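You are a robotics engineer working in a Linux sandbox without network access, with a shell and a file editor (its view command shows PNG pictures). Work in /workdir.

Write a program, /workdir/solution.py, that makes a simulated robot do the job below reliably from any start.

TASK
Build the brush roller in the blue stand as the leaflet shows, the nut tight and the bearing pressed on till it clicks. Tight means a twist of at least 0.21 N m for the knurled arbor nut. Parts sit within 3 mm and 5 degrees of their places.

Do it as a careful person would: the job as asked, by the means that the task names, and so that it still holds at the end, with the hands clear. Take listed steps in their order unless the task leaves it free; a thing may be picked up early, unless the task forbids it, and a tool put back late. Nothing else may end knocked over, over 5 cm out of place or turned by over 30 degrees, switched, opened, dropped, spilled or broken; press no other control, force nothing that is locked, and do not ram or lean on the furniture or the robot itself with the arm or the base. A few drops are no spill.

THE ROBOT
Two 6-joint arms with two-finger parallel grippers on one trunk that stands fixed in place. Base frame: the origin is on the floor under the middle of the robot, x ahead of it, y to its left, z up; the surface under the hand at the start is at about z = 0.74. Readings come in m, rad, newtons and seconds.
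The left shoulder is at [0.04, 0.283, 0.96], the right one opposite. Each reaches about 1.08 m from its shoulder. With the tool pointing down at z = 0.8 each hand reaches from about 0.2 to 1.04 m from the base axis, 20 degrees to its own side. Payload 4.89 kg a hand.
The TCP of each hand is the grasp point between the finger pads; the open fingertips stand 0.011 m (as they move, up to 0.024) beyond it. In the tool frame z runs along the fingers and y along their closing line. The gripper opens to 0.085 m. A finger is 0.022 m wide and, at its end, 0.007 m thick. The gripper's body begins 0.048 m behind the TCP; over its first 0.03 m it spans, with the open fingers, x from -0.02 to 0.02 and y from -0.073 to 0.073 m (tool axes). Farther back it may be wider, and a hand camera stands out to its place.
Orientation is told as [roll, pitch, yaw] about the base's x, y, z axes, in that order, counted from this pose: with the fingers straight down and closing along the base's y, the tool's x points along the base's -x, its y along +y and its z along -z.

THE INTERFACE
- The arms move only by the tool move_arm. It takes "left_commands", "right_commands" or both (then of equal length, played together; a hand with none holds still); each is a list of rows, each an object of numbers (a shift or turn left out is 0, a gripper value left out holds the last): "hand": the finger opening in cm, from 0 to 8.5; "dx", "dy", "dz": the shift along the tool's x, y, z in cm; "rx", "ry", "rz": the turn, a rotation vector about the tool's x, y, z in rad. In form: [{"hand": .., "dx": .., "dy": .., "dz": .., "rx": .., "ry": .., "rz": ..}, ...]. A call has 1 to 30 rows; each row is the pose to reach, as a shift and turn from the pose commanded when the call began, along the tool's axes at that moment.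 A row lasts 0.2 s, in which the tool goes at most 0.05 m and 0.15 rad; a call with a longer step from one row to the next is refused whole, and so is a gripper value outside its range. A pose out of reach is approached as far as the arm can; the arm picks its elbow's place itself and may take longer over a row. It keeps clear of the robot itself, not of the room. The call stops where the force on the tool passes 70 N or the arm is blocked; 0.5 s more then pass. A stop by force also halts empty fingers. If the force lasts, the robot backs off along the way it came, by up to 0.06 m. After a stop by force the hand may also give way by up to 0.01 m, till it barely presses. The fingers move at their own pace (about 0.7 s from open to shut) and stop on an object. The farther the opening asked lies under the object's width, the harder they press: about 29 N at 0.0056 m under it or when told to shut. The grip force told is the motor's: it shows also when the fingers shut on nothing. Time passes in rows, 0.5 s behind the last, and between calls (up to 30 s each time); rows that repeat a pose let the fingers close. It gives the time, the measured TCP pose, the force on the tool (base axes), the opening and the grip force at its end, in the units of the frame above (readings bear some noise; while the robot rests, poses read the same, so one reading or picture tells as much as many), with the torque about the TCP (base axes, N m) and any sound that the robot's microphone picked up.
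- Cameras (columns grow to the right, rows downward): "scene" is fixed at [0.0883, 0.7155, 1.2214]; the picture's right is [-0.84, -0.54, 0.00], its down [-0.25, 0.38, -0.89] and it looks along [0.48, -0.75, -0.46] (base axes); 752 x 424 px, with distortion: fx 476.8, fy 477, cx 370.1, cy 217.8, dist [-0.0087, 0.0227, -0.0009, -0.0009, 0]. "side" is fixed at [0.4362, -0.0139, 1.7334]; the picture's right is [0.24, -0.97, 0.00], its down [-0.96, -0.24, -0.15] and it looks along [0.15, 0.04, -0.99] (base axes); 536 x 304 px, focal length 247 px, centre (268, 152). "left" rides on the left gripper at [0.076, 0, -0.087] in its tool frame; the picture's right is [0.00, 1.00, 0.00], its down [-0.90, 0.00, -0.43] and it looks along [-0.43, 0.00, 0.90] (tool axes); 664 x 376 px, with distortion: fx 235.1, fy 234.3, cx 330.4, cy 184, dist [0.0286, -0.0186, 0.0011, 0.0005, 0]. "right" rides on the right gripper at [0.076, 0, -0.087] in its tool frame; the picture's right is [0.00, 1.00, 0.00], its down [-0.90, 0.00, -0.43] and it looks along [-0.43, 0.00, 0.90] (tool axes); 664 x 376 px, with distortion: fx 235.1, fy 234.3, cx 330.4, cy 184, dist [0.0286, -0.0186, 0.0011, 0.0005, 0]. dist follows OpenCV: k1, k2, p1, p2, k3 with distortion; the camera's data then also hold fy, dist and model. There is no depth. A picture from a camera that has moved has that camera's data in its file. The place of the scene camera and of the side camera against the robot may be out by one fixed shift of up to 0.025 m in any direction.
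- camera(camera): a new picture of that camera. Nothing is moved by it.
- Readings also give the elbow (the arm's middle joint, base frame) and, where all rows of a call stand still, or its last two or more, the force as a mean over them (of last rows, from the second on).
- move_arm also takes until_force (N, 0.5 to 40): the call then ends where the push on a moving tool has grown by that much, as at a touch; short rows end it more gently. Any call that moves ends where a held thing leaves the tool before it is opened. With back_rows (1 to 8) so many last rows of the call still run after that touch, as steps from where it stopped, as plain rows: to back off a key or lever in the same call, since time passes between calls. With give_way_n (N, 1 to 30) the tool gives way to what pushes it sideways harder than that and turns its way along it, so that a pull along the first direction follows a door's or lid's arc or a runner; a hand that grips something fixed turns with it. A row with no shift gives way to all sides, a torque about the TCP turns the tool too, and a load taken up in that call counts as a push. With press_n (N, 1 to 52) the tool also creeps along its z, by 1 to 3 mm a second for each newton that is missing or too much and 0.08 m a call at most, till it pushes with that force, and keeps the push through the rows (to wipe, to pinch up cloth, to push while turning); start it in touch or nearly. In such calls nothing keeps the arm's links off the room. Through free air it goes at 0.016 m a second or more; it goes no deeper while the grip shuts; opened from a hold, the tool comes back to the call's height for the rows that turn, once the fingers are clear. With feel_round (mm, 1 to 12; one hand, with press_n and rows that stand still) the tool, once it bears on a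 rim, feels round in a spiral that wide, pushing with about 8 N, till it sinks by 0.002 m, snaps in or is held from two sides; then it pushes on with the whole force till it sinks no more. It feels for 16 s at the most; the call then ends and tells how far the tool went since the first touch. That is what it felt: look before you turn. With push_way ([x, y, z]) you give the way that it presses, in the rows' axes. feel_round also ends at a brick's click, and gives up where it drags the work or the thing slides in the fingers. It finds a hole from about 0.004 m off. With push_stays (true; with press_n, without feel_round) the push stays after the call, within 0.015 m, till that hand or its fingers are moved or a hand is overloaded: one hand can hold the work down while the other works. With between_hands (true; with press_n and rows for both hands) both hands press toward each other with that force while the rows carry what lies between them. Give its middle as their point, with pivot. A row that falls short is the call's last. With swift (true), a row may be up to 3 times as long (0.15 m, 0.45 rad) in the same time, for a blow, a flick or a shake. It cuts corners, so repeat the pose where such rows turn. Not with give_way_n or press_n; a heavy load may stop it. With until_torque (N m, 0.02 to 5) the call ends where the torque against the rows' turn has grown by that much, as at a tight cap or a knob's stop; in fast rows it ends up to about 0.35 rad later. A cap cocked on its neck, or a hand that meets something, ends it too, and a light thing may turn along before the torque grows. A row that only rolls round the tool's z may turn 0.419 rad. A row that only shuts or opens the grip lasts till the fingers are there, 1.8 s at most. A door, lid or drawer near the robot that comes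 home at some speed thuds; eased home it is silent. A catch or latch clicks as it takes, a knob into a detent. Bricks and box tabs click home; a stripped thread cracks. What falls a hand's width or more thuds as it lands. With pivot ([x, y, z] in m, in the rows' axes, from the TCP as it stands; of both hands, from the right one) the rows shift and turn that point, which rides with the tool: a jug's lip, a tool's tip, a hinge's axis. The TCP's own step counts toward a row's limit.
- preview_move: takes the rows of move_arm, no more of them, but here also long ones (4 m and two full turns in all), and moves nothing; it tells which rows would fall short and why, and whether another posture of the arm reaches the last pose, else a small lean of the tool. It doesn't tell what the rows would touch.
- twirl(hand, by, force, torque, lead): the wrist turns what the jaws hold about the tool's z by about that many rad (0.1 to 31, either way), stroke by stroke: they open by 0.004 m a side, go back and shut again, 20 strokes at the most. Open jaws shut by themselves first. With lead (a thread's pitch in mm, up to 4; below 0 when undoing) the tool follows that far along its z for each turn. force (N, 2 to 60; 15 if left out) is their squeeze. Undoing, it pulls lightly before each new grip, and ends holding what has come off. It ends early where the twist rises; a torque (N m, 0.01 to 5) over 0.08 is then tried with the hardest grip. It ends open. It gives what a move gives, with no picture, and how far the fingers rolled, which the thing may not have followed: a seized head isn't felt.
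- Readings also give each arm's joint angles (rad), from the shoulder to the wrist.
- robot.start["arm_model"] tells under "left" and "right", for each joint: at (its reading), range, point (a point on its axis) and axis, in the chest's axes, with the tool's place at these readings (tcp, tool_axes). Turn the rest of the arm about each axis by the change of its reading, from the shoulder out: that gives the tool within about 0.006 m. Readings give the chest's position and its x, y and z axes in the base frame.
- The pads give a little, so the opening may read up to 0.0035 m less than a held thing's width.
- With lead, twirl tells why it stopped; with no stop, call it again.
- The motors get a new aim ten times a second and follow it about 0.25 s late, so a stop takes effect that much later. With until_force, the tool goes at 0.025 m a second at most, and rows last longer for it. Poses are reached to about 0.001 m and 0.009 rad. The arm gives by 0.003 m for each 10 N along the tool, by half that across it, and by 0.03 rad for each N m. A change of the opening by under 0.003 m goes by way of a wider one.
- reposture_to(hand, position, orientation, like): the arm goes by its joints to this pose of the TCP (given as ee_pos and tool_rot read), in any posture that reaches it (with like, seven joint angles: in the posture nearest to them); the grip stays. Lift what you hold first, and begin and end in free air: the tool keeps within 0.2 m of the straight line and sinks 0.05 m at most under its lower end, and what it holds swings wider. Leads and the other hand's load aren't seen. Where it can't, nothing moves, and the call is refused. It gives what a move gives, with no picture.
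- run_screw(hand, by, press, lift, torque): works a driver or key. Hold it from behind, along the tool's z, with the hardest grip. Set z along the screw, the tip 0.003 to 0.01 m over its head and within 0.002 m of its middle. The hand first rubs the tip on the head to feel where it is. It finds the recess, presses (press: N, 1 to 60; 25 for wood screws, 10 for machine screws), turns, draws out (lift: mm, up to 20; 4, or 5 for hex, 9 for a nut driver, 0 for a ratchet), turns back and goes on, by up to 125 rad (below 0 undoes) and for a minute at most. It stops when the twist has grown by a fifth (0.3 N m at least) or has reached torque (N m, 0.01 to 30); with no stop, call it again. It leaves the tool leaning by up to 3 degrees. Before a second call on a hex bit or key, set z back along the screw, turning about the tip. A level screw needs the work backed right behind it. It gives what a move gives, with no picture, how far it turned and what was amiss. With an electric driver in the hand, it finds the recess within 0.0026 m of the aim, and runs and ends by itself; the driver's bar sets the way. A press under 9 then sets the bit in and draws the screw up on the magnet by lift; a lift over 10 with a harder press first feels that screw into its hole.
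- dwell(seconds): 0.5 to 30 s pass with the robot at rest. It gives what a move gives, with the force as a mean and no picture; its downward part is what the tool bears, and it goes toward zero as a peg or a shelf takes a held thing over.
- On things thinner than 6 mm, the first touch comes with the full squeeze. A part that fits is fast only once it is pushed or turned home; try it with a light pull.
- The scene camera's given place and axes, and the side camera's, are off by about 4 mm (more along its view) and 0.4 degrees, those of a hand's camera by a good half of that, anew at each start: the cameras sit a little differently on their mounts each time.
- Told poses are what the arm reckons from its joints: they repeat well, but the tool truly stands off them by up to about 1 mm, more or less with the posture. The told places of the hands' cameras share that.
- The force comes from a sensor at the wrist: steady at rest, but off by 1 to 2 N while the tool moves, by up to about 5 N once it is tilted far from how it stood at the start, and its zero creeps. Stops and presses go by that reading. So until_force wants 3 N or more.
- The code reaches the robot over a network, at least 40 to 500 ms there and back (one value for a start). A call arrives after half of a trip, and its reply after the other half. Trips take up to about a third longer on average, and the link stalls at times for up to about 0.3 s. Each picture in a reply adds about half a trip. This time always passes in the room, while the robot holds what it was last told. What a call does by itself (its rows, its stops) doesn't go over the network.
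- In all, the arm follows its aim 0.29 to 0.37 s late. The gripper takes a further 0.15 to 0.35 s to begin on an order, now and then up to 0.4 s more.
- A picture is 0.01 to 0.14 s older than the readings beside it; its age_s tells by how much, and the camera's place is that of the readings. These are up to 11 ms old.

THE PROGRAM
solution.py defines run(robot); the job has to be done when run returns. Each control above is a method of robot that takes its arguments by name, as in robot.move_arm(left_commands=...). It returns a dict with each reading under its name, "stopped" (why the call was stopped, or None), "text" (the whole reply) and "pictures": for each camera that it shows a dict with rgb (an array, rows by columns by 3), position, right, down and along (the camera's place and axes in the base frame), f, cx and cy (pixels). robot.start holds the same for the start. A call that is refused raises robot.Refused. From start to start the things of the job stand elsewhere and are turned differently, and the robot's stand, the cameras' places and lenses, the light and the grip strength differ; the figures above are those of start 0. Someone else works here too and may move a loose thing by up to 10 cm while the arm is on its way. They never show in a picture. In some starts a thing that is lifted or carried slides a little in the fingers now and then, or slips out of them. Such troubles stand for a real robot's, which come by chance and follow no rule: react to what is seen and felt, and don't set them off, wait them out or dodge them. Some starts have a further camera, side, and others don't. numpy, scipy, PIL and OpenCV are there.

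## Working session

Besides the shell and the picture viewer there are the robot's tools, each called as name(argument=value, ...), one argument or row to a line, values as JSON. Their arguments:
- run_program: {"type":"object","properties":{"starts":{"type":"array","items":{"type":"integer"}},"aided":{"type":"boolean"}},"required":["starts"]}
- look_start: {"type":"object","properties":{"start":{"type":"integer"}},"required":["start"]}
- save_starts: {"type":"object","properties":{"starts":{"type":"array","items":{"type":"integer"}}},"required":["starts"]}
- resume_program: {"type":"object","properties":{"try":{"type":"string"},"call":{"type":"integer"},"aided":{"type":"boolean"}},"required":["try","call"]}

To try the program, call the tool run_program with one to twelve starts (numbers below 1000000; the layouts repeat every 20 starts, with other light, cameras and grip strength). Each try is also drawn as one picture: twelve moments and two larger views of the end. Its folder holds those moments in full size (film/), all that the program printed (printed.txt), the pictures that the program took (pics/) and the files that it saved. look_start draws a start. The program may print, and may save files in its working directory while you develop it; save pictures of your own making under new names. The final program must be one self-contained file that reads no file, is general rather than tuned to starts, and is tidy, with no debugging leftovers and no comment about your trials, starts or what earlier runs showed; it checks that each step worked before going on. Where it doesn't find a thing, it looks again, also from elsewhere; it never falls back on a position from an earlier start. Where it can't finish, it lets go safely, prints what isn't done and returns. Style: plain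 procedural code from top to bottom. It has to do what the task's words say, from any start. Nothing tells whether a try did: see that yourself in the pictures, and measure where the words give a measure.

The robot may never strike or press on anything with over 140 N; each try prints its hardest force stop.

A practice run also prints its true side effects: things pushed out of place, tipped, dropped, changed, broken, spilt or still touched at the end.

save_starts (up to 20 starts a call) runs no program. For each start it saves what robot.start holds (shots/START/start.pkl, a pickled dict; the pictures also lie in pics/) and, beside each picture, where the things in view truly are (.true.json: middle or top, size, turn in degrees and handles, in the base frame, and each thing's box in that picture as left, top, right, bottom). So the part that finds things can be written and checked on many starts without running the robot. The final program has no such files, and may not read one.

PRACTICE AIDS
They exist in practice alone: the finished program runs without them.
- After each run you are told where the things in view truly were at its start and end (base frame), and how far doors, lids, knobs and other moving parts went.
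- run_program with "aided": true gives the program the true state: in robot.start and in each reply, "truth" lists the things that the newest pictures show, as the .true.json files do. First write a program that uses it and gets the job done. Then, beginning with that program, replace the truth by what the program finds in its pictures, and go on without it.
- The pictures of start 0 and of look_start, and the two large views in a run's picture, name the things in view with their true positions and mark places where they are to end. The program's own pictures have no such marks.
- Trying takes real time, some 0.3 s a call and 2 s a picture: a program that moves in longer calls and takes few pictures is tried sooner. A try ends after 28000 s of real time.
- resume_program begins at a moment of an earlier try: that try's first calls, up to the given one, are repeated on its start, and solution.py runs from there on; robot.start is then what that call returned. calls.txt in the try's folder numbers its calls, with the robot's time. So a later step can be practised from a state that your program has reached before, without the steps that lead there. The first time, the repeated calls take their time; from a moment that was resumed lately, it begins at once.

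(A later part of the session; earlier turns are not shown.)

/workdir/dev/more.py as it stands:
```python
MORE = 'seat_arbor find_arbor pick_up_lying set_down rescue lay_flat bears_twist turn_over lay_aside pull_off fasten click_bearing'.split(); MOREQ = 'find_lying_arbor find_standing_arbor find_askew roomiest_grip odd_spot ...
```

```bash
cd /workdir && grep -n "feel_round" -B32 -A14 runs/029_start131/log.txt | cut -c1-250; grep -n "fetch (bearing" -A60 runs/029_start131/log.txt | tail -42 | cut -c1-220
```

```text
599- 576.7        #337 move_ r [ 520.3 -238.8  984.8] [ 0.  -0.1  0.3] F [-0.2  0.4 -0.2] Tz 0.0 w 85.2 0.1  
600- 576.7        #338 PIC right
601- 576.7        take_in () -> (bearing[ 567.7 -265.3  750. ]1.2)
602- 579.0        #339 move_ r [ 583.2 -265.4  985. ] [0.  0.  0.3] F [-0.7 -0.1 -0.7] Tz 0.02 w 85.2 0.2  
603- 579.0        #340 PIC right
604- 579.0        take_in () -> (bearing[ 567.7 -265.3  750. ]3.8)
605- 580.9        #341 move_ r [ 567.7 -265.   984.9] [ 0.  -0.1  0.3] F [ 1.1 -0.1 -0.2] Tz -0.02 w 85.2 0.1  
606- 580.9        grip_part (right bearing[ 567.7 -265.3  750. ]3.8)
607- 580.9          clear_yaw ([ 567.7 -265.3  765.6] 0.046) -> (0.03955 0.1718)
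608- 582.8          #342 move_ r [ 567.5 -265.5  811. ] [-0.2  0.1  1.9] F [-0.1 -0.5 -0.7] Tz 0.01 w 46.0 0.0  
609- 582.8          #343 PIC right
610- 582.8          fit ((.) bearing) -> ([ 567.1 -265.1  750. ] R[0. 0. 0.] 5.273)
611- 582.8          unlikeness (bearing [ 567.1 -265.1  750. ]) -> 0.3988
612- 585.9          #344 move_ r [ 566.3 -265.2  765.8] [-0.2  0.1  1.9] F [0.  0.3 0.9] Tz -0.01 w 46.0 0.1 {'until_force': 7} 
613- 585.9          #345 PIC right
614- 585.9          fit ((.) bearing) -> ([ 567.4 -265.4  750. ] R[0. 0. 0.] 5.077)
615- 585.9          unlikeness (bearing [ 567.4 -265.4  750. ]) -> 0.3813
616- 587.6          #346 move_ r [ 566.4 -265.3  765.9] [-0.2  0.1  2.1] F [ 0.1 -0.6  0.4] Tz 0.0 w 30.8 25.0  
617- 589.6          #347 move_ r [ 566.7 -265.2  984.8] [-0.2  0.2  2.1] F [-0.3 -0.6 -0.6] Tz -0.01 w 30.8 25.1  
618- 589.6        grip_part -> True
619- 589.6      fetch -> right
620- 589.6      thread_on (right bearing 0.922)
621- 589.6        line_up (right bearing)
622- 592.1          #348 move_ r [644.1  -0.2 990.3] [0. 0. 0.] F [ 1.1  0.1 -0.5] Tz 0.01 w 30.8 24.8  
623- 592.1          #349 PIC right
624- 592.1          fit ((.) tip) -> ([599.5   0.6 758. ] R[0. 0. 0.] 4.445)
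625- 592.1          fit ((.) bearing) -> ([645.4   0.3 974.4] R[0. 0. 0.] 4.678)
626- 592.1          fit ((.) bearing) -> ([646.4   0.5 973.2] R[ 0.  -4.2  0. ] 4.844)
627- 594.1          #350 move_ r [597.7  -0.5 971.3] [0. 0. 0.] F [ 1.   0.  -0.4] Tz 0.0 w 30.8 24.7  
628- 594.1        line_up -> [599.5   0.6 940. ]
629- 594.1        lower_onto (right bearing [599.5   0.6 940. ] 0.922)
630- 596.1          #351 move_ r [598.2  -0.1 963.3] [0. 0. 0.] F [ 0.6  0.2 -0.1] Tz -0.01 w 30.8 24.8 {'until_force': 4} stopped in row 7 (right hand): the force on the tool changed by as much as was asked; the commanded pose now lies on the row's 
631: 598.6          #352 move_ r [598.7   0.2 948. ] [ 0.  -0.1  0. ] F [0.6 0.4 0.4] Tz 0.0 w 30.8 24.8 {'press_n': 8, 'feel_round': 4} the right tool went since the first touch: [0.0, 0.0002, -0.0008] | heard: snap | stopped in row 4 (right hand): 
632- 599.7          #353 move_ r [598.7   0.3 948. ] [ 0.  -0.1  0. ] F [0.3 0.  3.2] Tz -0.01 w 30.8 24.6 {'until_force': 9} 
633- 599.7        lower_onto -> True
634- 601.2        #354 move_ r [598.6   0.2 946.6] [ 0.  -0.1  0. ] F [-0.1  0.4  0. ] Tz 0.0 w 44.4 0.1  
635- 601.2      thread_on -> True
636- 601.2      shows_on_arbor (right bearing 0.922)
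637- 602.3        #355 move_ r [598.6   0.3 984.4] [ 0.  -0.1  0. ] F [ 0.  -0.6 -0.4] Tz -0.01 w 44.4 0.1  
638- 604.0        #356 move_ r [569.9   0.1 984.7] [0.1 0.  0. ] F [ 0.  -0.4  0. ] Tz 0.0 w 85.2 0.1  
639- 604.0        #357 PIC right
640- 604.0        fit ((.) tip) -> ([600.    0.2 758. ] R[0. 0. 0.] 4.812)
641- 604.0        fit ((.) bearing) -> ([599.9   0.3 930.3] R[0. 0. 0.] 4.133)
642- 604.0        fit ((.) bearing) -> ([599.9   0.3 938.4] R[0. 0. 0.] 3.456)
643- 604.0      shows_on_arbor -> True
644- 604.0    put_on -> right
645- 604.0    click_bearing (right 0.922)
606- 580.9        grip_part (right bearing[ 567.7 -265.3  750. ]3.8)
607- 580.9          clear_yaw ([ 567.7 -265.3  765.6] 0.046) -> (0.03955 0.1718)
608- 582.8          #342 move_ r [ 567.5 -265.5  811. ] [-0.2  0.1  1.9] F [-0.1 -0.5 -0.7] Tz 0.01 w 46.0 0.0  
609- 582.8          #343 PIC right
610- 582.8          fit ((.) bearing) -> ([ 567.1 -265.1  750. ] R[0. 0. 0.] 5.273)
611- 582.8          unlikeness (bearing [ 567.1 -265.1  750. ]) -> 0.3988
612- 585.9          #344 move_ r [ 566.3 -265.2  765.8] [-0.2  0.1  1.9] F [0.  0.3 0.9] Tz -0.01 w 46.0 0.1 {'until_force': 7} 
613- 585.9          #345 PIC right
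614- 585.9          fit ((.) bearing) -> ([ 567.4 -265.4  750. ] R[0. 0. 0.] 5.077)
615- 585.9          unlikeness (bearing [ 567.4 -265.4  750. ]) -> 0.3813
616- 587.6          #346 move_ r [ 566.4 -265.3  765.9] [-0.2  0.1  2.1] F [ 0.1 -0.6  0.4] Tz 0.0 w 30.8 25.0  
617- 589.6          #347 move_ r [ 566.7 -265.2  984.8] [-0.2  0.2  2.1] F [-0.3 -0.6 -0.6] Tz -0.01 w 30.8 25.1  
618- 589.6        grip_part -> True
619- 589.6      fetch -> right
620- 589.6      thread_on (right bearing 0.922)
621- 589.6        line_up (right bearing)
622- 592.1          #348 move_ r [644.1  -0.2 990.3] [0. 0. 0.] F [ 1.1  0.1 -0.5] Tz 0.01 w 30.8 24.8  
623- 592.1          #349 PIC right
624- 592.1          fit ((.) tip) -> ([599.5   0.6 758. ] R[0. 0. 0.] 4.445)
625- 592.1          fit ((.) bearing) -> ([645.4   0.3 974.4] R[0. 0. 0.] 4.678)
626- 592.1          fit ((.) bearing) -> ([646.4   0.5 973.2] R[ 0.  -4.2  0. ] 4.844)
627- 594.1          #350 move_ r [597.7  -0.5 971.3] [0. 0. 0.] F [ 1.   0.  -0.4] Tz 0.0 w 30.8 24.7  
628- 594.1        line_up -> [599.5   0.6 940. ]
629- 594.1        lower_onto (right bearing [599.5   0.6 940. ] 0.922)
630- 596.1          #351 move_ r [598.2  -0.1 963.3] [0. 0. 0.] F [ 0.6  0.2 -0.1] Tz -0.01 w 30.8 24.8 {'until_force': 4} stopped in row 7 (right hand): the force on the tool changed by as much as was asked; the command
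631- 598.6          #352 move_ r [598.7   0.2 948. ] [ 0.  -0.1  0. ] F [0.6 0.4 0.4] Tz 0.0 w 30.8 24.8 {'press_n': 8, 'feel_round': 4} the right tool went since the first touch: [0.0, 0.0002, -0.0008] | heard: snap | s
632- 599.7          #353 move_ r [598.7   0.3 948. ] [ 0.  -0.1  0. ] F [0.3 0.  3.2] Tz -0.01 w 30.8 24.6 {'until_force': 9} 
633- 599.7        lower_onto -> True
634- 601.2        #354 move_ r [598.6   0.2 946.6] [ 0.  -0.1  0. ] F [-0.1  0.4  0. ] Tz 0.0 w 44.4 0.1  
635- 601.2      thread_on -> True
636- 601.2      shows_on_arbor (right bearing 0.922)
637- 602.3        #355 move_ r [598.6   0.3 984.4] [ 0.  -0.1  0. ] F [ 0.  -0.6 -0.4] Tz -0.01 w 44.4 0.1  
638- 604.0        #356 move_ r [569.9   0.1 984.7] [0.1 0.  0. ] F [ 0.  -0.4  0. ] Tz 0.0 w 85.2 0.1  
639- 604.0        #357 PIC right
640- 604.0        fit ((.) tip) -> ([600.    0.2 758. ] R[0. 0. 0.] 4.812)
641- 604.0        fit ((.) bearing) -> ([599.9   0.3 930.3] R[0. 0. 0.] 4.133)
642- 604.0        fit ((.) bearing) -> ([599.9   0.3 938.4] R[0. 0. 0.] 3.456)
643- 604.0      shows_on_arbor -> True
644- 604.0    put_on -> right
645- 604.0    click_bearing (right 0.922)
646- 604.0    click_bearing -> True
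647- 605.6    #358 move_ r [569.9   0.1 984.7] [0.1 0.  0. ] F [ 0.2 -0.1 -0.3] Tz -0.01 w 50.4 0.1  
```

```bash
cd /workdir && grep -l -i "crack" runs/0*/log.txt | head; grep -h -o "Tz [0-9.-]*" runs/02[89]*/log.txt | awk '{print $2}' | sort -g | sed -n '1p;$p'; cat dev/main.py dev/exp_drop3.py dev/more.py dev/debug.py > solution.py && python3 -m py_compile solution.py && rm -rf __pycache__
```

```text
-0.43
0.44
```

run_program(
  starts=[72,79,81,86,140,141,142,143,144,145,146,147],
  aided=true,
)

```text
start 72: the program ran to its end; ended at 1529 s after 763 calls; force stops 1, the hardest at 70 N; side effects: none; picture: runs/030_start72/film.png
truly, at the start (base frame, m): arbor middle [0.72, 0.11, 0.839], turned -78.0 degrees; arbor flange middle [0.565, 0.184, 0.745], turned 164.0 degrees; steel wheel brush middle [0.696, -0.313, 0.75], turned -97.0 degrees; spacer ring middle [0.841, 0.041, 0.745], turned 70.0 degrees; brass wheel brush middle [0.796, -0.141, 0.75], turned -98.0 degrees; spacer ring middle [0.715, 0.295, 0.745], turned -86.0 degrees; nylon wheel brush middle [0.501, -0.381, 0.75], turned 74.0 degrees; arbor flange middle [0.797, 0.183, 0.745], turned 131.0 degrees; knurled arbor nut middle [0.86, -0.335, 0.747], turned 75.0 degrees; ball bearing middle [0.504, -0.125, 0.745], turned 169.0 degrees
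truly, at the end (base frame, m): arbor middle [0.65, -0.05, 0.849], turned -90.0 degrees; arbor flange middle [0.65, -0.05, 0.898], turned 156.0 degrees; steel wheel brush middle [0.65, -0.05, 0.819], turned -103.0 degrees; spacer ring middle [0.65, -0.05, 0.835], turned 75.0 degrees; brass wheel brush middle [0.65, -0.05, 0.851], turned 157.0 degrees; spacer ring middle [0.65, -0.05, 0.867], turned -147.0 degrees; nylon wheel brush middle [0.65, -0.05, 0.882], turned 69.0 degrees; arbor flange middle [0.65, -0.05, 0.803], turned 43.0 degrees; knurled arbor nut middle [0.65, -0.05, 0.911], turned 50.0 degrees; ball bearing middle [0.65, -0.05, 0.927], turned -106.0 degrees
The brush roller is built.
sim time 1528.5

start 79: the program ran to its end; ended at 1239 s after 613 calls; force stops 0; side effects: none; picture: runs/030_start79/film.png
truly, at the start (base frame, m): arbor middle [0.67, 0.31, 0.839], turned -78.0 degrees; arbor flange middle [0.498, 0.48, 0.745], turned -168.0 degrees; steel wheel brush middle [0.75, -0.063, 0.75], turned 99.0 degrees; spacer ring middle [0.658, 0.4, 0.745], turned 58.0 degrees; brass wheel brush middle [0.462, -0.224, 0.75], turned 92.0 degrees; spacer ring middle [0.603, 0.52, 0.745], turned -78.0 degrees; nylon wheel brush middle [0.754, 0.156, 0.75], turned 131.0 degrees; arbor flange middle [0.512, 0.214, 0.745], turned 82.0 degrees; knurled arbor nut middle [0.556, -0.307, 0.747], turned 31.0 degrees; ball bearing middle [0.594, 0.017, 0.745], turned 38.0 degrees; supply carton middle [1.025, -0.36, 0.79], turned -94.0 degrees
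truly, at the end (base frame, m): arbor middle [0.6, 0.15, 0.849], turned -90.0 degrees; arbor flange middle [0.6, 0.15, 0.899], turned -167.0 degrees; steel wheel brush middle [0.6, 0.15, 0.819], turned 103.0 degrees; spacer ring middle [0.6, 0.15, 0.835], turned 52.0 degrees; brass wheel brush middle [0.6, 0.15, 0.851], turned 177.0 degrees; spacer ring middle [0.6, 0.15, 0.867], turned -75.0 degrees; nylon wheel brush middle [0.6, 0.15, 0.883], turned 127.0 degrees; arbor flange middle [0.6, 0.15, 0.803], turned 70.0 degrees; knurled arbor nut middle [0.45, 0.45, 0.757], turned 93.0 degrees; ball bearing middle [0.594, 0.017, 0.745], turned 38.0 degrees
Stopped: the nut could not be picked up. Not done: nut, bearing.
sim time 1238.9

start 81: the program ran to its end; ended at 757 s after 350 calls; force stops 0; side effects: none; picture: runs/030_start81/film.png
truly, at the start (base frame, m): arbor middle [0.72, 0.26, 0.839], turned -78.0 degrees; arbor flange middle [0.743, 0.405, 0.745], turned -168.0 degrees; steel wheel brush middle [0.799, 0.131, 0.75], turned -57.0 degrees; spacer ring middle [0.586, 0.242, 0.745], turned -49.0 degrees; brass wheel brush middle [0.537, -0.182, 0.75], turned 35.0 degrees; spacer ring middle [0.759, 0.207, 0.745], turned 90.0 degrees; nylon wheel brush middle [0.717, -0.243, 0.75], turned 152.0 degrees; arbor flange middle [0.491, 0.193, 0.745], turned -28.0 degrees; knurled arbor nut middle [0.688, -0.082, 0.747], turned 77.0 degrees; ball bearing middle [0.617, 0.011, 0.745], turned 93.0 degrees
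truly, at the end (base frame, m): 
Stopped: the spacer could not be picked up. Not done: spacer, nylon brush, flange, nut, bearing.
sim time 756.3

start 86: the program ran to its end; ended at 1285 s after 674 calls; force stops 0; side effects: none; picture: runs/030_start86/film.png
truly, at the start (base frame, m): arbor middle [0.67, 0.26, 0.839], turned -78.0 degrees; arbor flange middle [0.503, -0.024, 0.745], turned -121.0 degrees; steel wheel brush middle [0.442, -0.322, 0.75], turned 100.0 degrees; spacer ring middle [0.696, 0.178, 0.745], turned -85.0 degrees; brass wheel brush middle [0.754, 0.095, 0.75], turned 126.0 degrees; spacer ring middle [0.744, 0.301, 0.745], turned 82.0 degrees; nylon wheel brush middle [0.509, -0.149, 0.75], turned -148.0 degrees; arbor flange middle [0.569, 0.397, 0.745], turned 88.0 degrees; knurled arbor nut middle [0.81, -0.315, 0.747], turned -94.0 degrees; ball bearing middle [0.691, -0.094, 0.745], turned 50.0 degrees; leaflet middle [0.931, 0.079, 0.873], turned -89.0 degrees
truly, at the end (base frame, m): arbor middle [0.6, 0.1, 0.849], turned -90.0 degrees; arbor flange middle [0.6, 0.1, 0.898], turned -178.0 degrees; steel wheel brush middle [0.6, 0.1, 0.819], turned 70.0 degrees; spacer ring middle [0.6, 0.1, 0.835], turned -82.0 degrees; brass wheel brush middle [0.6, 0.1, 0.851], turned 139.0 degrees; spacer ring middle [0.6, 0.1, 0.867], turned 70.0 degrees; nylon wheel brush middle [0.6, 0.1, 0.882], turned -157.0 degrees; arbor flange middle [0.6, 0.1, 0.803], turned 83.0 degrees; knurled arbor nut middle [0.6, 0.1, 0.911], turned -118.0 degrees; ball bearing middle [0.6, 0.1, 0.927], turned -98.0 degrees
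The brush roller is built.
sim time 1285.0

start 140: the program ran to its end; ended at 869 s after 475 calls; force stops 0; side effects: none; picture: runs/030_start140/film.png
truly, at the start (base frame, m): arbor middle [0.67, 0.21, 0.839], turned -78.0 degrees; arbor flange middle [0.586, 0.321, 0.745], turned 176.0 degrees; steel wheel brush middle [0.459, -0.085, 0.75], turned -46.0 degrees; spacer ring middle [0.551, 0.214, 0.745], turned 32.0 degrees; brass wheel brush middle [0.736, 0.059, 0.75], turned 14.0 degrees; spacer ring middle [0.657, 0.391, 0.745], turned 173.0 degrees; nylon wheel brush middle [0.615, -0.144, 0.75], turned 34.0 degrees; arbor flange middle [0.487, 0.407, 0.745], turned -37.0 degrees; knurled arbor nut middle [0.566, -0.219, 0.747], turned -105.0 degrees; ball bearing middle [0.689, -0.024, 0.745], turned -164.0 degrees
truly, at the end (base frame, m): arbor middle [0.6, 0.05, 0.849], turned -89.0 degrees; arbor flange middle [0.6, 0.05, 0.898], turned 40.0 degrees; steel wheel brush middle [0.6, 0.051, 0.819], turned -70.0 degrees; spacer ring middle [0.6, 0.05, 0.835], turned 39.0 degrees; brass wheel brush middle [0.6, 0.05, 0.851], turned 55.0 degrees; spacer ring middle [0.6, 0.05, 0.867], turned -163.0 degrees; nylon wheel brush middle [0.6, 0.05, 0.882], turned 80.0 degrees; arbor flange middle [0.6, 0.05, 0.803], turned -44.0 degrees; knurled arbor nut middle [0.6, 0.05, 0.911], turned 136.0 degrees; ball bearing middle [0.6, 0.05, 0.927], turned 180.0 degrees
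The brush roller is built.
sim time 869.1

start 141: the program ran to its end; ended at 1426 s after 712 calls; force stops 0; side effects: none; picture: runs/030_start141/film.png
truly, at the start (base frame, m): arbor middle [0.72, 0.26, 0.839], turned -78.0 degrees; arbor flange middle [0.743, 0.405, 0.745], turned -168.0 degrees; steel wheel brush middle [0.799, 0.131, 0.75], turned -57.0 degrees; spacer ring middle [0.586, 0.242, 0.745], turned -49.0 degrees; brass wheel brush middle [0.537, -0.182, 0.75], turned 35.0 degrees; spacer ring middle [0.759, 0.207, 0.745], turned 90.0 degrees; nylon wheel brush middle [0.717, -0.243, 0.75], turned 152.0 degrees; arbor flange middle [0.491, 0.193, 0.745], turned -28.0 degrees; knurled arbor nut middle [0.688, -0.082, 0.747], turned 77.0 degrees; ball bearing middle [0.617, 0.011, 0.745], turned 93.0 degrees
truly, at the end (base frame, m): arbor middle [0.65, 0.1, 0.849], turned -89.0 degrees; arbor flange middle [0.65, 0.1, 0.898], turned 101.0 degrees; steel wheel brush middle [0.65, 0.1, 0.819], turned 79.0 degrees; spacer ring middle [0.65, 0.1, 0.867], turned 64.0 degrees; brass wheel brush middle [0.65, 0.1, 0.851], turned 105.0 degrees; spacer ring middle [0.65, 0.1, 0.835], turned 137.0 degrees; nylon wheel brush middle [0.65, 0.1, 0.882], turned -22.0 degrees; arbor flange middle [0.65, 0.1, 0.803], turned -174.0 degrees; knurled arbor nut middle [0.65, 0.1, 0.911], turned 77.0 degrees; ball bearing middle [0.65, 0.1, 0.927], turned 4.0 degrees
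The brush roller is built.
sim time 1425.7

start 142: the program ran to its end; ended at 1400 s after 589 calls; force stops 0; side effects: none; picture: runs/030_start142/film.png
truly, at the start (base frame, m): arbor middle [0.72, 0.26, 0.839], turned -78.0 degrees; arbor flange middle [0.751, 0.037, 0.745], turned -100.0 degrees; steel wheel brush middle [0.733, -0.201, 0.75], turned 20.0 degrees; spacer ring middle [0.82, 0.498, 0.745], turned -85.0 degrees; brass wheel brush middle [0.589, -0.031, 0.75], turned 21.0 degrees; spacer ring middle [0.811, 0.178, 0.745], turned -129.0 degrees; nylon wheel brush middle [0.625, -0.251, 0.75], turned 110.0 degrees; arbor flange middle [0.501, 0.018, 0.745], turned -65.0 degrees; knurled arbor nut middle [0.763, -0.107, 0.747], turned -54.0 degrees; ball bearing middle [0.52, -0.125, 0.745], turned -136.0 degrees
truly, at the end (base frame, m): arbor middle [0.65, 0.1, 0.849], turned -90.0 degrees; arbor flange middle [0.65, 0.1, 0.898], turned -131.0 degrees; steel wheel brush middle [0.65, 0.1, 0.819], turned 170.0 degrees; spacer ring middle [0.65, 0.1, 0.835], turned -62.0 degrees; brass wheel brush middle [0.65, 0.1, 0.851], turned 12.0 degrees; spacer ring middle [0.65, 0.1, 0.867], turned -54.0 degrees; nylon wheel brush middle [0.65, 0.1, 0.882], turned 103.0 degrees; arbor flange middle [0.65, 0.1, 0.803], turned -69.0 degrees; knurled arbor nut middle [0.65, 0.1, 0.911], turned 52.0 degrees; ball bearing middle [0.65, 0.1, 0.927], turned -65.0 degrees
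The brush roller is built.
sim time 1399.4

start 143: the program ran to its end; ended at 806 s after 389 calls; force stops 0; side effects: none; picture: runs/030_start143/film.png
truly, at the start (base frame, m): arbor middle [0.67, 0.21, 0.839], turned -78.0 degrees; arbor flange middle [0.451, 0.173, 0.745], turned 88.0 degrees; steel wheel brush middle [0.646, -0.219, 0.75], turned 69.0 degrees; spacer ring middle [0.559, 0.253, 0.745], turned 158.0 degrees; brass wheel brush middle [0.57, -0.116, 0.75], turned 49.0 degrees; spacer ring middle [0.847, 0.23, 0.745], turned -86.0 degrees; nylon wheel brush middle [0.531, 0.141, 0.75], turned -103.0 degrees; arbor flange middle [0.576, 0.485, 0.745], turned 55.0 degrees; knurled arbor nut middle [0.777, -0.086, 0.747], turned -66.0 degrees; ball bearing middle [0.679, -0.087, 0.745], turned 21.0 degrees; leaflet middle [0.936, -0.033, 0.873], turned -84.0 degrees; supply carton middle [1.025, -0.46, 0.79], turned -94.0 degrees
truly, at the end (base frame, m): arbor middle [0.6, 0.05, 0.849], turned -88.0 degrees; arbor flange middle [0.6, 0.05, 0.803], turned 80.0 degrees; steel wheel brush middle [0.6, 0.05, 0.819], turned 67.0 degrees; spacer ring middle [0.6, 0.05, 0.835], turned 166.0 degrees; brass wheel brush middle [0.6, 0.05, 0.851], turned 43.0 degrees; spacer ring middle [0.6, 0.05, 0.867], turned -13.0 degrees; nylon wheel brush middle [0.6, 0.05, 0.882], turned -153.0 degrees; arbor flange middle [0.6, 0.05, 0.898], turned 35.0 degrees; knurled arbor nut middle [0.6, 0.05, 0.911], turned -96.0 degrees; ball bearing middle [0.6, 0.05, 0.927], turned 21.0 degrees
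The brush roller is built.
sim time 806.0

start 144: the program ran to its end; ended at 841 s after 450 calls; force stops 0; side effects: none; picture: runs/030_start144/film.png
truly, at the start (base frame, m): arbor middle [0.72, 0.16, 0.839], turned -78.0 degrees; arbor flange middle [0.78, -0.051, 0.745], turned 32.0 degrees; steel wheel brush middle [0.658, -0.093, 0.75], turned -68.0 degrees; spacer ring middle [0.698, 0.316, 0.745], turned 164.0 degrees; brass wheel brush middle [0.528, -0.037, 0.75], turned -59.0 degrees; spacer ring middle [0.655, 0.391, 0.745], turned -105.0 degrees; nylon wheel brush middle [0.725, -0.35, 0.75], turned 140.0 degrees; arbor flange middle [0.82, 0.109, 0.745], turned -73.0 degrees; knurled arbor nut middle [0.729, -0.202, 0.747], turned -171.0 degrees; ball bearing middle [0.489, -0.239, 0.745], turned -101.0 degrees
truly, at the end (base frame, m): arbor middle [0.65, 0.0, 0.849], turned -89.0 degrees; arbor flange middle [0.65, 0.0, 0.898], turned -6.0 degrees; steel wheel brush middle [0.65, 0.0, 0.819], turned -117.0 degrees; spacer ring middle [0.65, 0.0, 0.835], turned 22.0 degrees; brass wheel brush middle [0.65, 0.0, 0.851], turned -128.0 degrees; spacer ring middle [0.65, 0.0, 0.867], turned -106.0 degrees; nylon wheel brush middle [0.65, 0.0, 0.882], turned 138.0 degrees; arbor flange middle [0.65, 0.0, 0.803], turned -83.0 degrees; knurled arbor nut middle [0.65, 0.0, 0.911], turned 171.0 degrees; ball bearing middle [0.65, 0.0, 0.927], turned -33.0 degrees
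The brush roller is built.
sim time 841.0

start 145: the program ran to its end; ended at 757 s after 410 calls; force stops 0; side effects: none; picture: runs/030_start145/film.png
truly, at the start (base frame, m): arbor middle [0.77, 0.21, 0.839], turned -78.0 degrees; arbor flange middle [0.838, 0.035, 0.745], turned 74.0 degrees; steel wheel brush middle [0.871, -0.06, 0.75], turned 133.0 degrees; spacer ring middle [0.86, 0.12, 0.745], turned -121.0 degrees; brass wheel brush middle [0.797, -0.329, 0.75], turned -32.0 degrees; spacer ring middle [0.547, 0.107, 0.745], turned -53.0 degrees; nylon wheel brush middle [0.625, -0.155, 0.75], turned -54.0 degrees; arbor flange middle [0.786, 0.328, 0.745], turned -48.0 degrees; knurled arbor nut middle [0.695, -0.077, 0.747], turned -118.0 degrees; ball bearing middle [0.787, -0.188, 0.745], turned -55.0 degrees
truly, at the end (base frame, m): arbor middle [0.7, 0.05, 0.849], turned -90.0 degrees; arbor flange middle [0.7, 0.05, 0.803], turned 77.0 degrees; steel wheel brush middle [0.7, 0.049, 0.819], turned 130.0 degrees; spacer ring middle [0.7, 0.05, 0.867], turned -133.0 degrees; brass wheel brush middle [0.7, 0.05, 0.851], turned -44.0 degrees; spacer ring middle [0.7, 0.05, 0.835], turned 62.0 degrees; nylon wheel brush middle [0.7, 0.049, 0.882], turned 59.0 degrees; arbor flange middle [0.7, 0.049, 0.898], turned -62.0 degrees; knurled arbor nut middle [0.7, 0.05, 0.911], turned -154.0 degrees; ball bearing middle [0.7, 0.05, 0.927], turned -54.0 degrees
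The brush roller is built.
sim time 756.5

start 146: the program ran to its end; ended at 1329 s after 566 calls; force stops 0; side effects: none; picture: runs/030_start146/film.png
truly, at the start (base frame, m): arbor middle [0.67, 0.26, 0.839], turned -78.0 degrees; arbor flange middle [0.503, -0.024, 0.745], turned -121.0 degrees; steel wheel brush middle [0.442, -0.322, 0.75], turned 100.0 degrees; spacer ring middle [0.696, 0.178, 0.745], turned -85.0 degrees; brass wheel brush middle [0.754, 0.095, 0.75], turned 126.0 degrees; spacer ring middle [0.744, 0.301, 0.745], turned 82.0 degrees; nylon wheel brush middle [0.509, -0.148, 0.75], turned -148.0 degrees; arbor flange middle [0.568, 0.398, 0.745], turned 88.0 degrees; knurled arbor nut middle [0.81, -0.315, 0.747], turned -94.0 degrees; ball bearing middle [0.691, -0.093, 0.745], turned 50.0 degrees
truly, at the end (base frame, m): arbor middle [0.6, 0.1, 0.849], turned -89.0 degrees; arbor flange middle [0.6, 0.1, 0.803], turned -123.0 degrees; steel wheel brush middle [0.6, 0.1, 0.819], turned 101.0 degrees; spacer ring middle [0.6, 0.1, 0.867], turned -111.0 degrees; brass wheel brush middle [0.6, 0.1, 0.851], turned 118.0 degrees; spacer ring middle [0.6, 0.1, 0.835], turned 69.0 degrees; nylon wheel brush middle [0.6, 0.1, 0.882], turned -155.0 degrees; arbor flange middle [0.6, 0.1, 0.898], turned -140.0 degrees; knurled arbor nut middle [0.6, 0.1, 0.911], turned -119.0 degrees; ball bearing middle [0.6, 0.1, 0.927], turned 44.0 degrees
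The brush roller is built.
sim time 1328.9

start 147: the program ran to its end; ended at 611 s after 358 calls; force stops 0; side effects: none; picture: runs/030_start147/film.png
truly, at the start (base frame, m): arbor middle [0.72, 0.26, 0.839], turned -78.0 degrees; arbor flange middle [0.61, 0.384, 0.745], turned 100.0 degrees; steel wheel brush middle [0.728, 0.092, 0.75], turned 52.0 degrees; spacer ring middle [0.73, 0.434, 0.745], turned -63.0 degrees; brass wheel brush middle [0.822, 0.005, 0.75], turned 18.0 degrees; spacer ring middle [0.823, 0.292, 0.745], turned 35.0 degrees; nylon wheel brush middle [0.592, -0.069, 0.75], turned -70.0 degrees; arbor flange middle [0.826, 0.206, 0.745], turned 119.0 degrees; knurled arbor nut middle [0.69, -0.143, 0.747], turned 53.0 degrees; ball bearing middle [0.663, -0.285, 0.745], turned 27.0 degrees
truly, at the end (base frame, m): arbor middle [0.65, 0.1, 0.849], turned -91.0 degrees; arbor flange middle [0.65, 0.1, 0.898], turned -79.0 degrees; steel wheel brush middle [0.65, 0.1, 0.819], turned -123.0 degrees; spacer ring middle [0.65, 0.1, 0.867], turned -73.0 degrees; brass wheel brush middle [0.65, 0.1, 0.851], turned 14.0 degrees; spacer ring middle [0.65, 0.1, 0.835], turned 71.0 degrees; nylon wheel brush middle [0.65, 0.1, 0.882], turned -76.0 degrees; arbor flange middle [0.65, 0.1, 0.803], turned 117.0 degrees; knurled arbor nut middle [0.65, 0.1, 0.911], turned 29.0 degrees; ball bearing middle [0.65, 0.1, 0.927], turned 23.0 degrees
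The brush roller is built.
sim time 611.3
```

```bash
cd /workdir; grep -n -E "DROP|TRUTH (spacer|.*bearing)|rescue|lay_flat|find_askew|odd_spots|lay_aside|Stopped|grip_part|clear_yaw|roomiest" runs/030_start81/log.txt | cut -c1-230 | tail -32; echo; grep -n -E "DROP|TRUTH (knurl)|rescue|lay_flat|find_askew|odd_spots|lay_aside|Stopped|grip_part|roomiest|turn_over|screw_nut|pull_off" runs/030_start79/log.txt | cut -c1-230 | tail -52
```

```text
248: 230.2        clear_yaw ([759.7 208.  766. ] 0.042) -> (-0.711 0.02081)
260: 241.8      grip_part -> True
267: 244.9             TRUTH spacer ring [0.696, 0.1, 0.97] yaw 130.0 tilt 0 [0.964, 0.975]
283: 262.7           TRUTH spacer ring [0.65, 0.1, 0.835] yaw 123.0 tilt 0 [0.83, 0.841]
296: 271.0      grip_part (right brass brush[ 538. -181.  761.]2.4)
297: 271.0        clear_yaw ([ 538.  -181.   762.2] 0.069) -> (0.009017 0.1042)
308: 282.2      grip_part -> True
343: 310.9      grip_part (left spacer[586.  242.7 750.7]0.1)
344: 310.9        clear_yaw ([586.  242.7 766. ] 0.042) -> (0.01615 0.05192)
355: 321.2      grip_part -> True
359: 323.3      clear_yaw ([658.7  37.5 830. ] 0.038) -> (1.625 0.01419)
362: 332.7      DROP spacer plate [658.7  37.5 830. ] stand [650.9 100.4 740. ] R[0.  0.  0.4] holder [718.6 261.1 748. ]
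372: 342.3         TRUTH spacer ring [0.657, 0.025, 0.745] yaw -58.0 tilt 180 [0.74, 0.751]
444: 423.8      odd_spots (spacer (. . . . . . . . . . . . . . . .)) -> ([660.  26. 752.] [738. 236. 752.] [606. 116. 752.] [740. 286. 752.] [606.  88. 752.] [698. 236. 752.])
445: 423.8      rescue (spacer ([660.  26. 752.] [738. 236. 752.] [606. 116. 752.] [740. 286. 752.] [606.  88. 752.] [698. 236. 752.]) 1.5)
458: 448.3        find_askew ((. . . .) spacer) -> (4.611 [658.1  25.5 746.4] [-39.8 -39.1 998.4])
459: 448.3        lay_flat (spacer [658.1  25.5 746.4] [-39.8 -39.1 998.4])
461: 460.3          roomiest_grip (spacer [658.1  25.5 746.4]) -> ([657.4  23.  764.2] R[-180.     8.6 -105.3] -0.002629)
469: 483.9        lay_flat -> False
475: 491.6             TRUTH spacer ring [0.658, 0.025, 0.745] yaw -58.0 tilt 180 [0.74, 0.751]
532: 559.2      odd_spots (spacer (. . . . . . . . . . . . . . . .)) -> ([660.  26. 752.] [738. 236. 752.] [606. 112. 752.] [606.  86. 752.] [740. 286. 752.] [698. 236. 752.])
533: 559.2      rescue (spacer ([660.  26. 752.] [738. 236. 752.] [606. 112. 752.] [606.  86. 752.] [740. 286. 752.] [698. 236. 752.]) 1.5)
546: 583.7        find_askew ((. . . .) spacer) -> (4.617 [658.9  24.9 746.2] [ 39.8 -39.1 998.4])
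547: 583.7        lay_flat (spacer [658.9  24.9 746.2] [ 39.8 -39.1 998.4])
549: 595.8          roomiest_grip (spacer [658.9  24.9 746.2]) -> ([654.9  18.4 763.3] R[-180.     8.6 -122.3] -0.001275)
557: 618.9        lay_flat -> False
619: 692.6      odd_spots (spacer (. . . . . . . . . . . . . . . .)) -> ([662.  26. 752.] [738. 236. 752.] [606. 112. 752.] [606.  86. 752.] [740. 286. 752.] [698. 236. 752.])
620: 692.6      rescue (spacer ([662.  26. 752.] [738. 236. 752.] [606. 112. 752.] [606.  86. 752.] [740. 286. 752.] [698. 236. 752.]) 1.5)
633: 716.1        find_askew ((. . . .) spacer) -> (4.587 [659.2  25.5 747.5] [  59.9 -103.7  992.8])
634: 716.1        lay_flat (spacer [659.2  25.5 747.5] [  59.9 -103.7  992.8])
636: 727.0          roomiest_grip (spacer [659.2  25.5 747.5]) -> ([660.1  23.  765.3] R[180.    8.6 -70.8] -0.002834)
644: 750.6        lay_flat -> False

448: 411.4      grip_part -> True
482: 436.3      grip_part (left nylon brush[752.3 156.  761. ]1.4)
494: 446.9      grip_part -> True
528: 470.5      grip_part (left flange[497.  479.7 750.7]0.6)
540: 481.1      grip_part -> True
567: 496.7  fasten (nut (0.916 0.9038) <function screw_nut at 0x7fade0447740>)
575: 504.0        grip_part (right nut[ 555.7 -307.   754. ]0.6)
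587: 513.9        grip_part -> True
595: 525.2        DROP nut plate [548.3 197.1 850. ] stand [600.5 149.5 740. ] R[0.  0.  0.1] holder [668.  310.3 748. ]
605: 534.9           TRUTH knurled arbor nut [0.543, 0.2, 0.756] yaw 4.0 tilt 40 [0.739, 0.772]
672: 600.6        grip_part (left nut[540.3 200.  754. ]3.7)
679: 603.8        grip_part -> False
680: 603.8        rescue (nut ([540.3 200.  754. ]) 0.5)
693: 615.2          find_askew ((. . . .) nut) -> (3.323 [542.6 199.8 755.1] [-627.9   23.7  777.9])
694: 615.2          lay_flat (nut [542.6 199.8 755.1] [-627.9   23.7  777.9])
696: 625.0            roomiest_grip (nut [542.6 199.8 755.1]) -> ([530.4 199.5 768.7] R[-180.    25.8 -178.6] -0.001504)
703: 652.7            lay_aside (left nut ([-5.2  0.  17.4] R[180.   0. 180.]))
712: 666.6          lay_flat -> True
715: 667.9             TRUTH knurled arbor nut [0.45, 0.45, 0.757] yaw 93.0 tilt 90 [0.734, 0.779]
739: 691.3        odd_spots (nut (. . . . . . . . . . . . . . . .)) -> ([550. 198. 752.] [988. -42. 752.] [686. 282. 752.] [634. 202. 752.] [640. 176. 752.] [642. 284. 752.])
740: 691.3        rescue (nut ([550. 198. 752.] [988. -42. 752.] [686. 282. 752.] [634. 202. 752.] [640. 176. 752.] [642. 284. 752.]) 1.5)
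751: 705.8          find_askew ((. . . .) nut) -> (1.026 [552.7 181.7 762.2] [992.   39.9 119.7])
764: 731.2          find_askew ((. . .) nut) -> (2.376 [980.2 -52.5 761. ] [ 471.6  859.8 -196.1])
775: 746.0          find_askew ((. . . .) nut) -> (1.756 [692.  298.  755.6] [996.8   0.  -79.9])
786: 763.0          find_askew ((. . .) nut) -> (0.6711 [624.3 202.1 742.4] [ -39.7  979.3 -198.6])
797: 777.3          find_askew ((. . .) nut) -> (0.7102 [640.7 160.  745.8] [ 992.8    0.  -119.7])
808: 790.9          find_askew ((. . . .) nut) -> (1.771 [654.7 286.1 750.3] [  0.  980.1 198.7])
809: 790.9          lay_flat (nut [980.2 -52.5 761. ] [ 471.6  859.8 -196.1])
812: 805.5            roomiest_grip (nut [980.2 -52.5 761. ]) -> ([974.6 -60.6 775.5] R[180.  -34.4  55.3] 0.04781)
819: 830.3          lay_flat -> False
880: 897.5        odd_spots (nut (. . . . . . . . . . . . . . . .)) -> ([986. -40. 752.] [686. 282. 752.] [638. 182. 752.] [626. 204. 752.] [642. 284. 752.] [642. 156. 752.])
881: 897.5        rescue (nut ([986. -40. 752.] [686. 282. 752.] [638. 182. 752.] [626. 204. 752.] [642. 284. 752.] [642. 156. 752.]) 1.5)
894: 921.0          find_askew ((. . .) nut) -> (2.334 [982.9 -57.1 755. ] [ 471.6  859.8 -196.1])
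905: 935.4          find_askew ((. . . .) nut) -> (1.591 [678.  284.1 764.4] [   0.   980.1 -198.7])
916: 952.0          find_askew ((. . .) nut) -> (0.7159 [640.7 193.3 745.2] [ 992.8    0.  -119.7])
927: 966.0          find_askew ((. . .) nut) -> (0.7144 [618.6 201.5 742.4] [ -79.4  976.9 -198.5])
938: 979.8          find_askew ((. . . .) nut) -> (1.786 [654.7 286.1 751.6] [  0.  980.1 198.7])
949: 996.5          find_askew ((. . .) nut) -> (0.7344 [640.  146.  741.6] [996.8   0.  -79.9])
950: 996.5          lay_flat (nut [982.9 -57.1 755. ] [ 471.6  859.8 -196.1])
953:1009.0            roomiest_grip (nut [982.9 -57.1 755. ]) -> ([977.3 -65.2 769.5] R[180.  -34.4  55.1] 0.05264)
960:1034.2          lay_flat -> False
1021:1101.1        odd_spots (nut (. . . . . . . . . . . . . . . .)) -> ([988. -40. 752.] [638. 182. 752.] [686. 282. 752.] [626. 204. 752.] [642. 286. 752.] [644. 156. 752.])
1022:1101.1        rescue (nut ([988. -40. 752.] [638. 182. 752.] [686. 282. 752.] [626. 204. 752.] [642. 286. 752.] [644. 156. 752.]) 1.5)
1035:1122.8          find_askew ((. . .) nut) -> (2.237 [990.3 -21.4 757.6] [113.4 859.7 498.1])
1046:1138.3          find_askew ((. . .) nut) -> (0.6957 [640.7 194.  745.2] [ 992.8    0.  -119.7])
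1057:1152.8          find_askew ((. . . .) nut) -> (1.68 [692.  298.  758.2] [996.8   0.  -79.9])
1068:1170.6          find_askew ((. . .) nut) -> (0.7946 [632.7 203.5 746.4] [   0.   980.1 -198.7])
1079:1185.7          find_askew ((. . . .) nut) -> (1.581 [652.4 296.9 742.5] [ 193.5 -428.1  882.8])
1090:1203.1          find_askew ((. . . .) nut) -> (0.5731 [640.6 146.4 743.2] [ 992.6   30.8 -117.1])
1091:1203.1          lay_flat (nut [990.3 -21.4 757.6] [113.4 859.7 498.1])
1094:1218.8            roomiest_grip (nut [990.3 -21.4 757.6]) -> ([989.1 -26.5 774.4] R[-180.    17.2 -102.9] 0.00355)
1102:1232.0          lay_flat -> False
```

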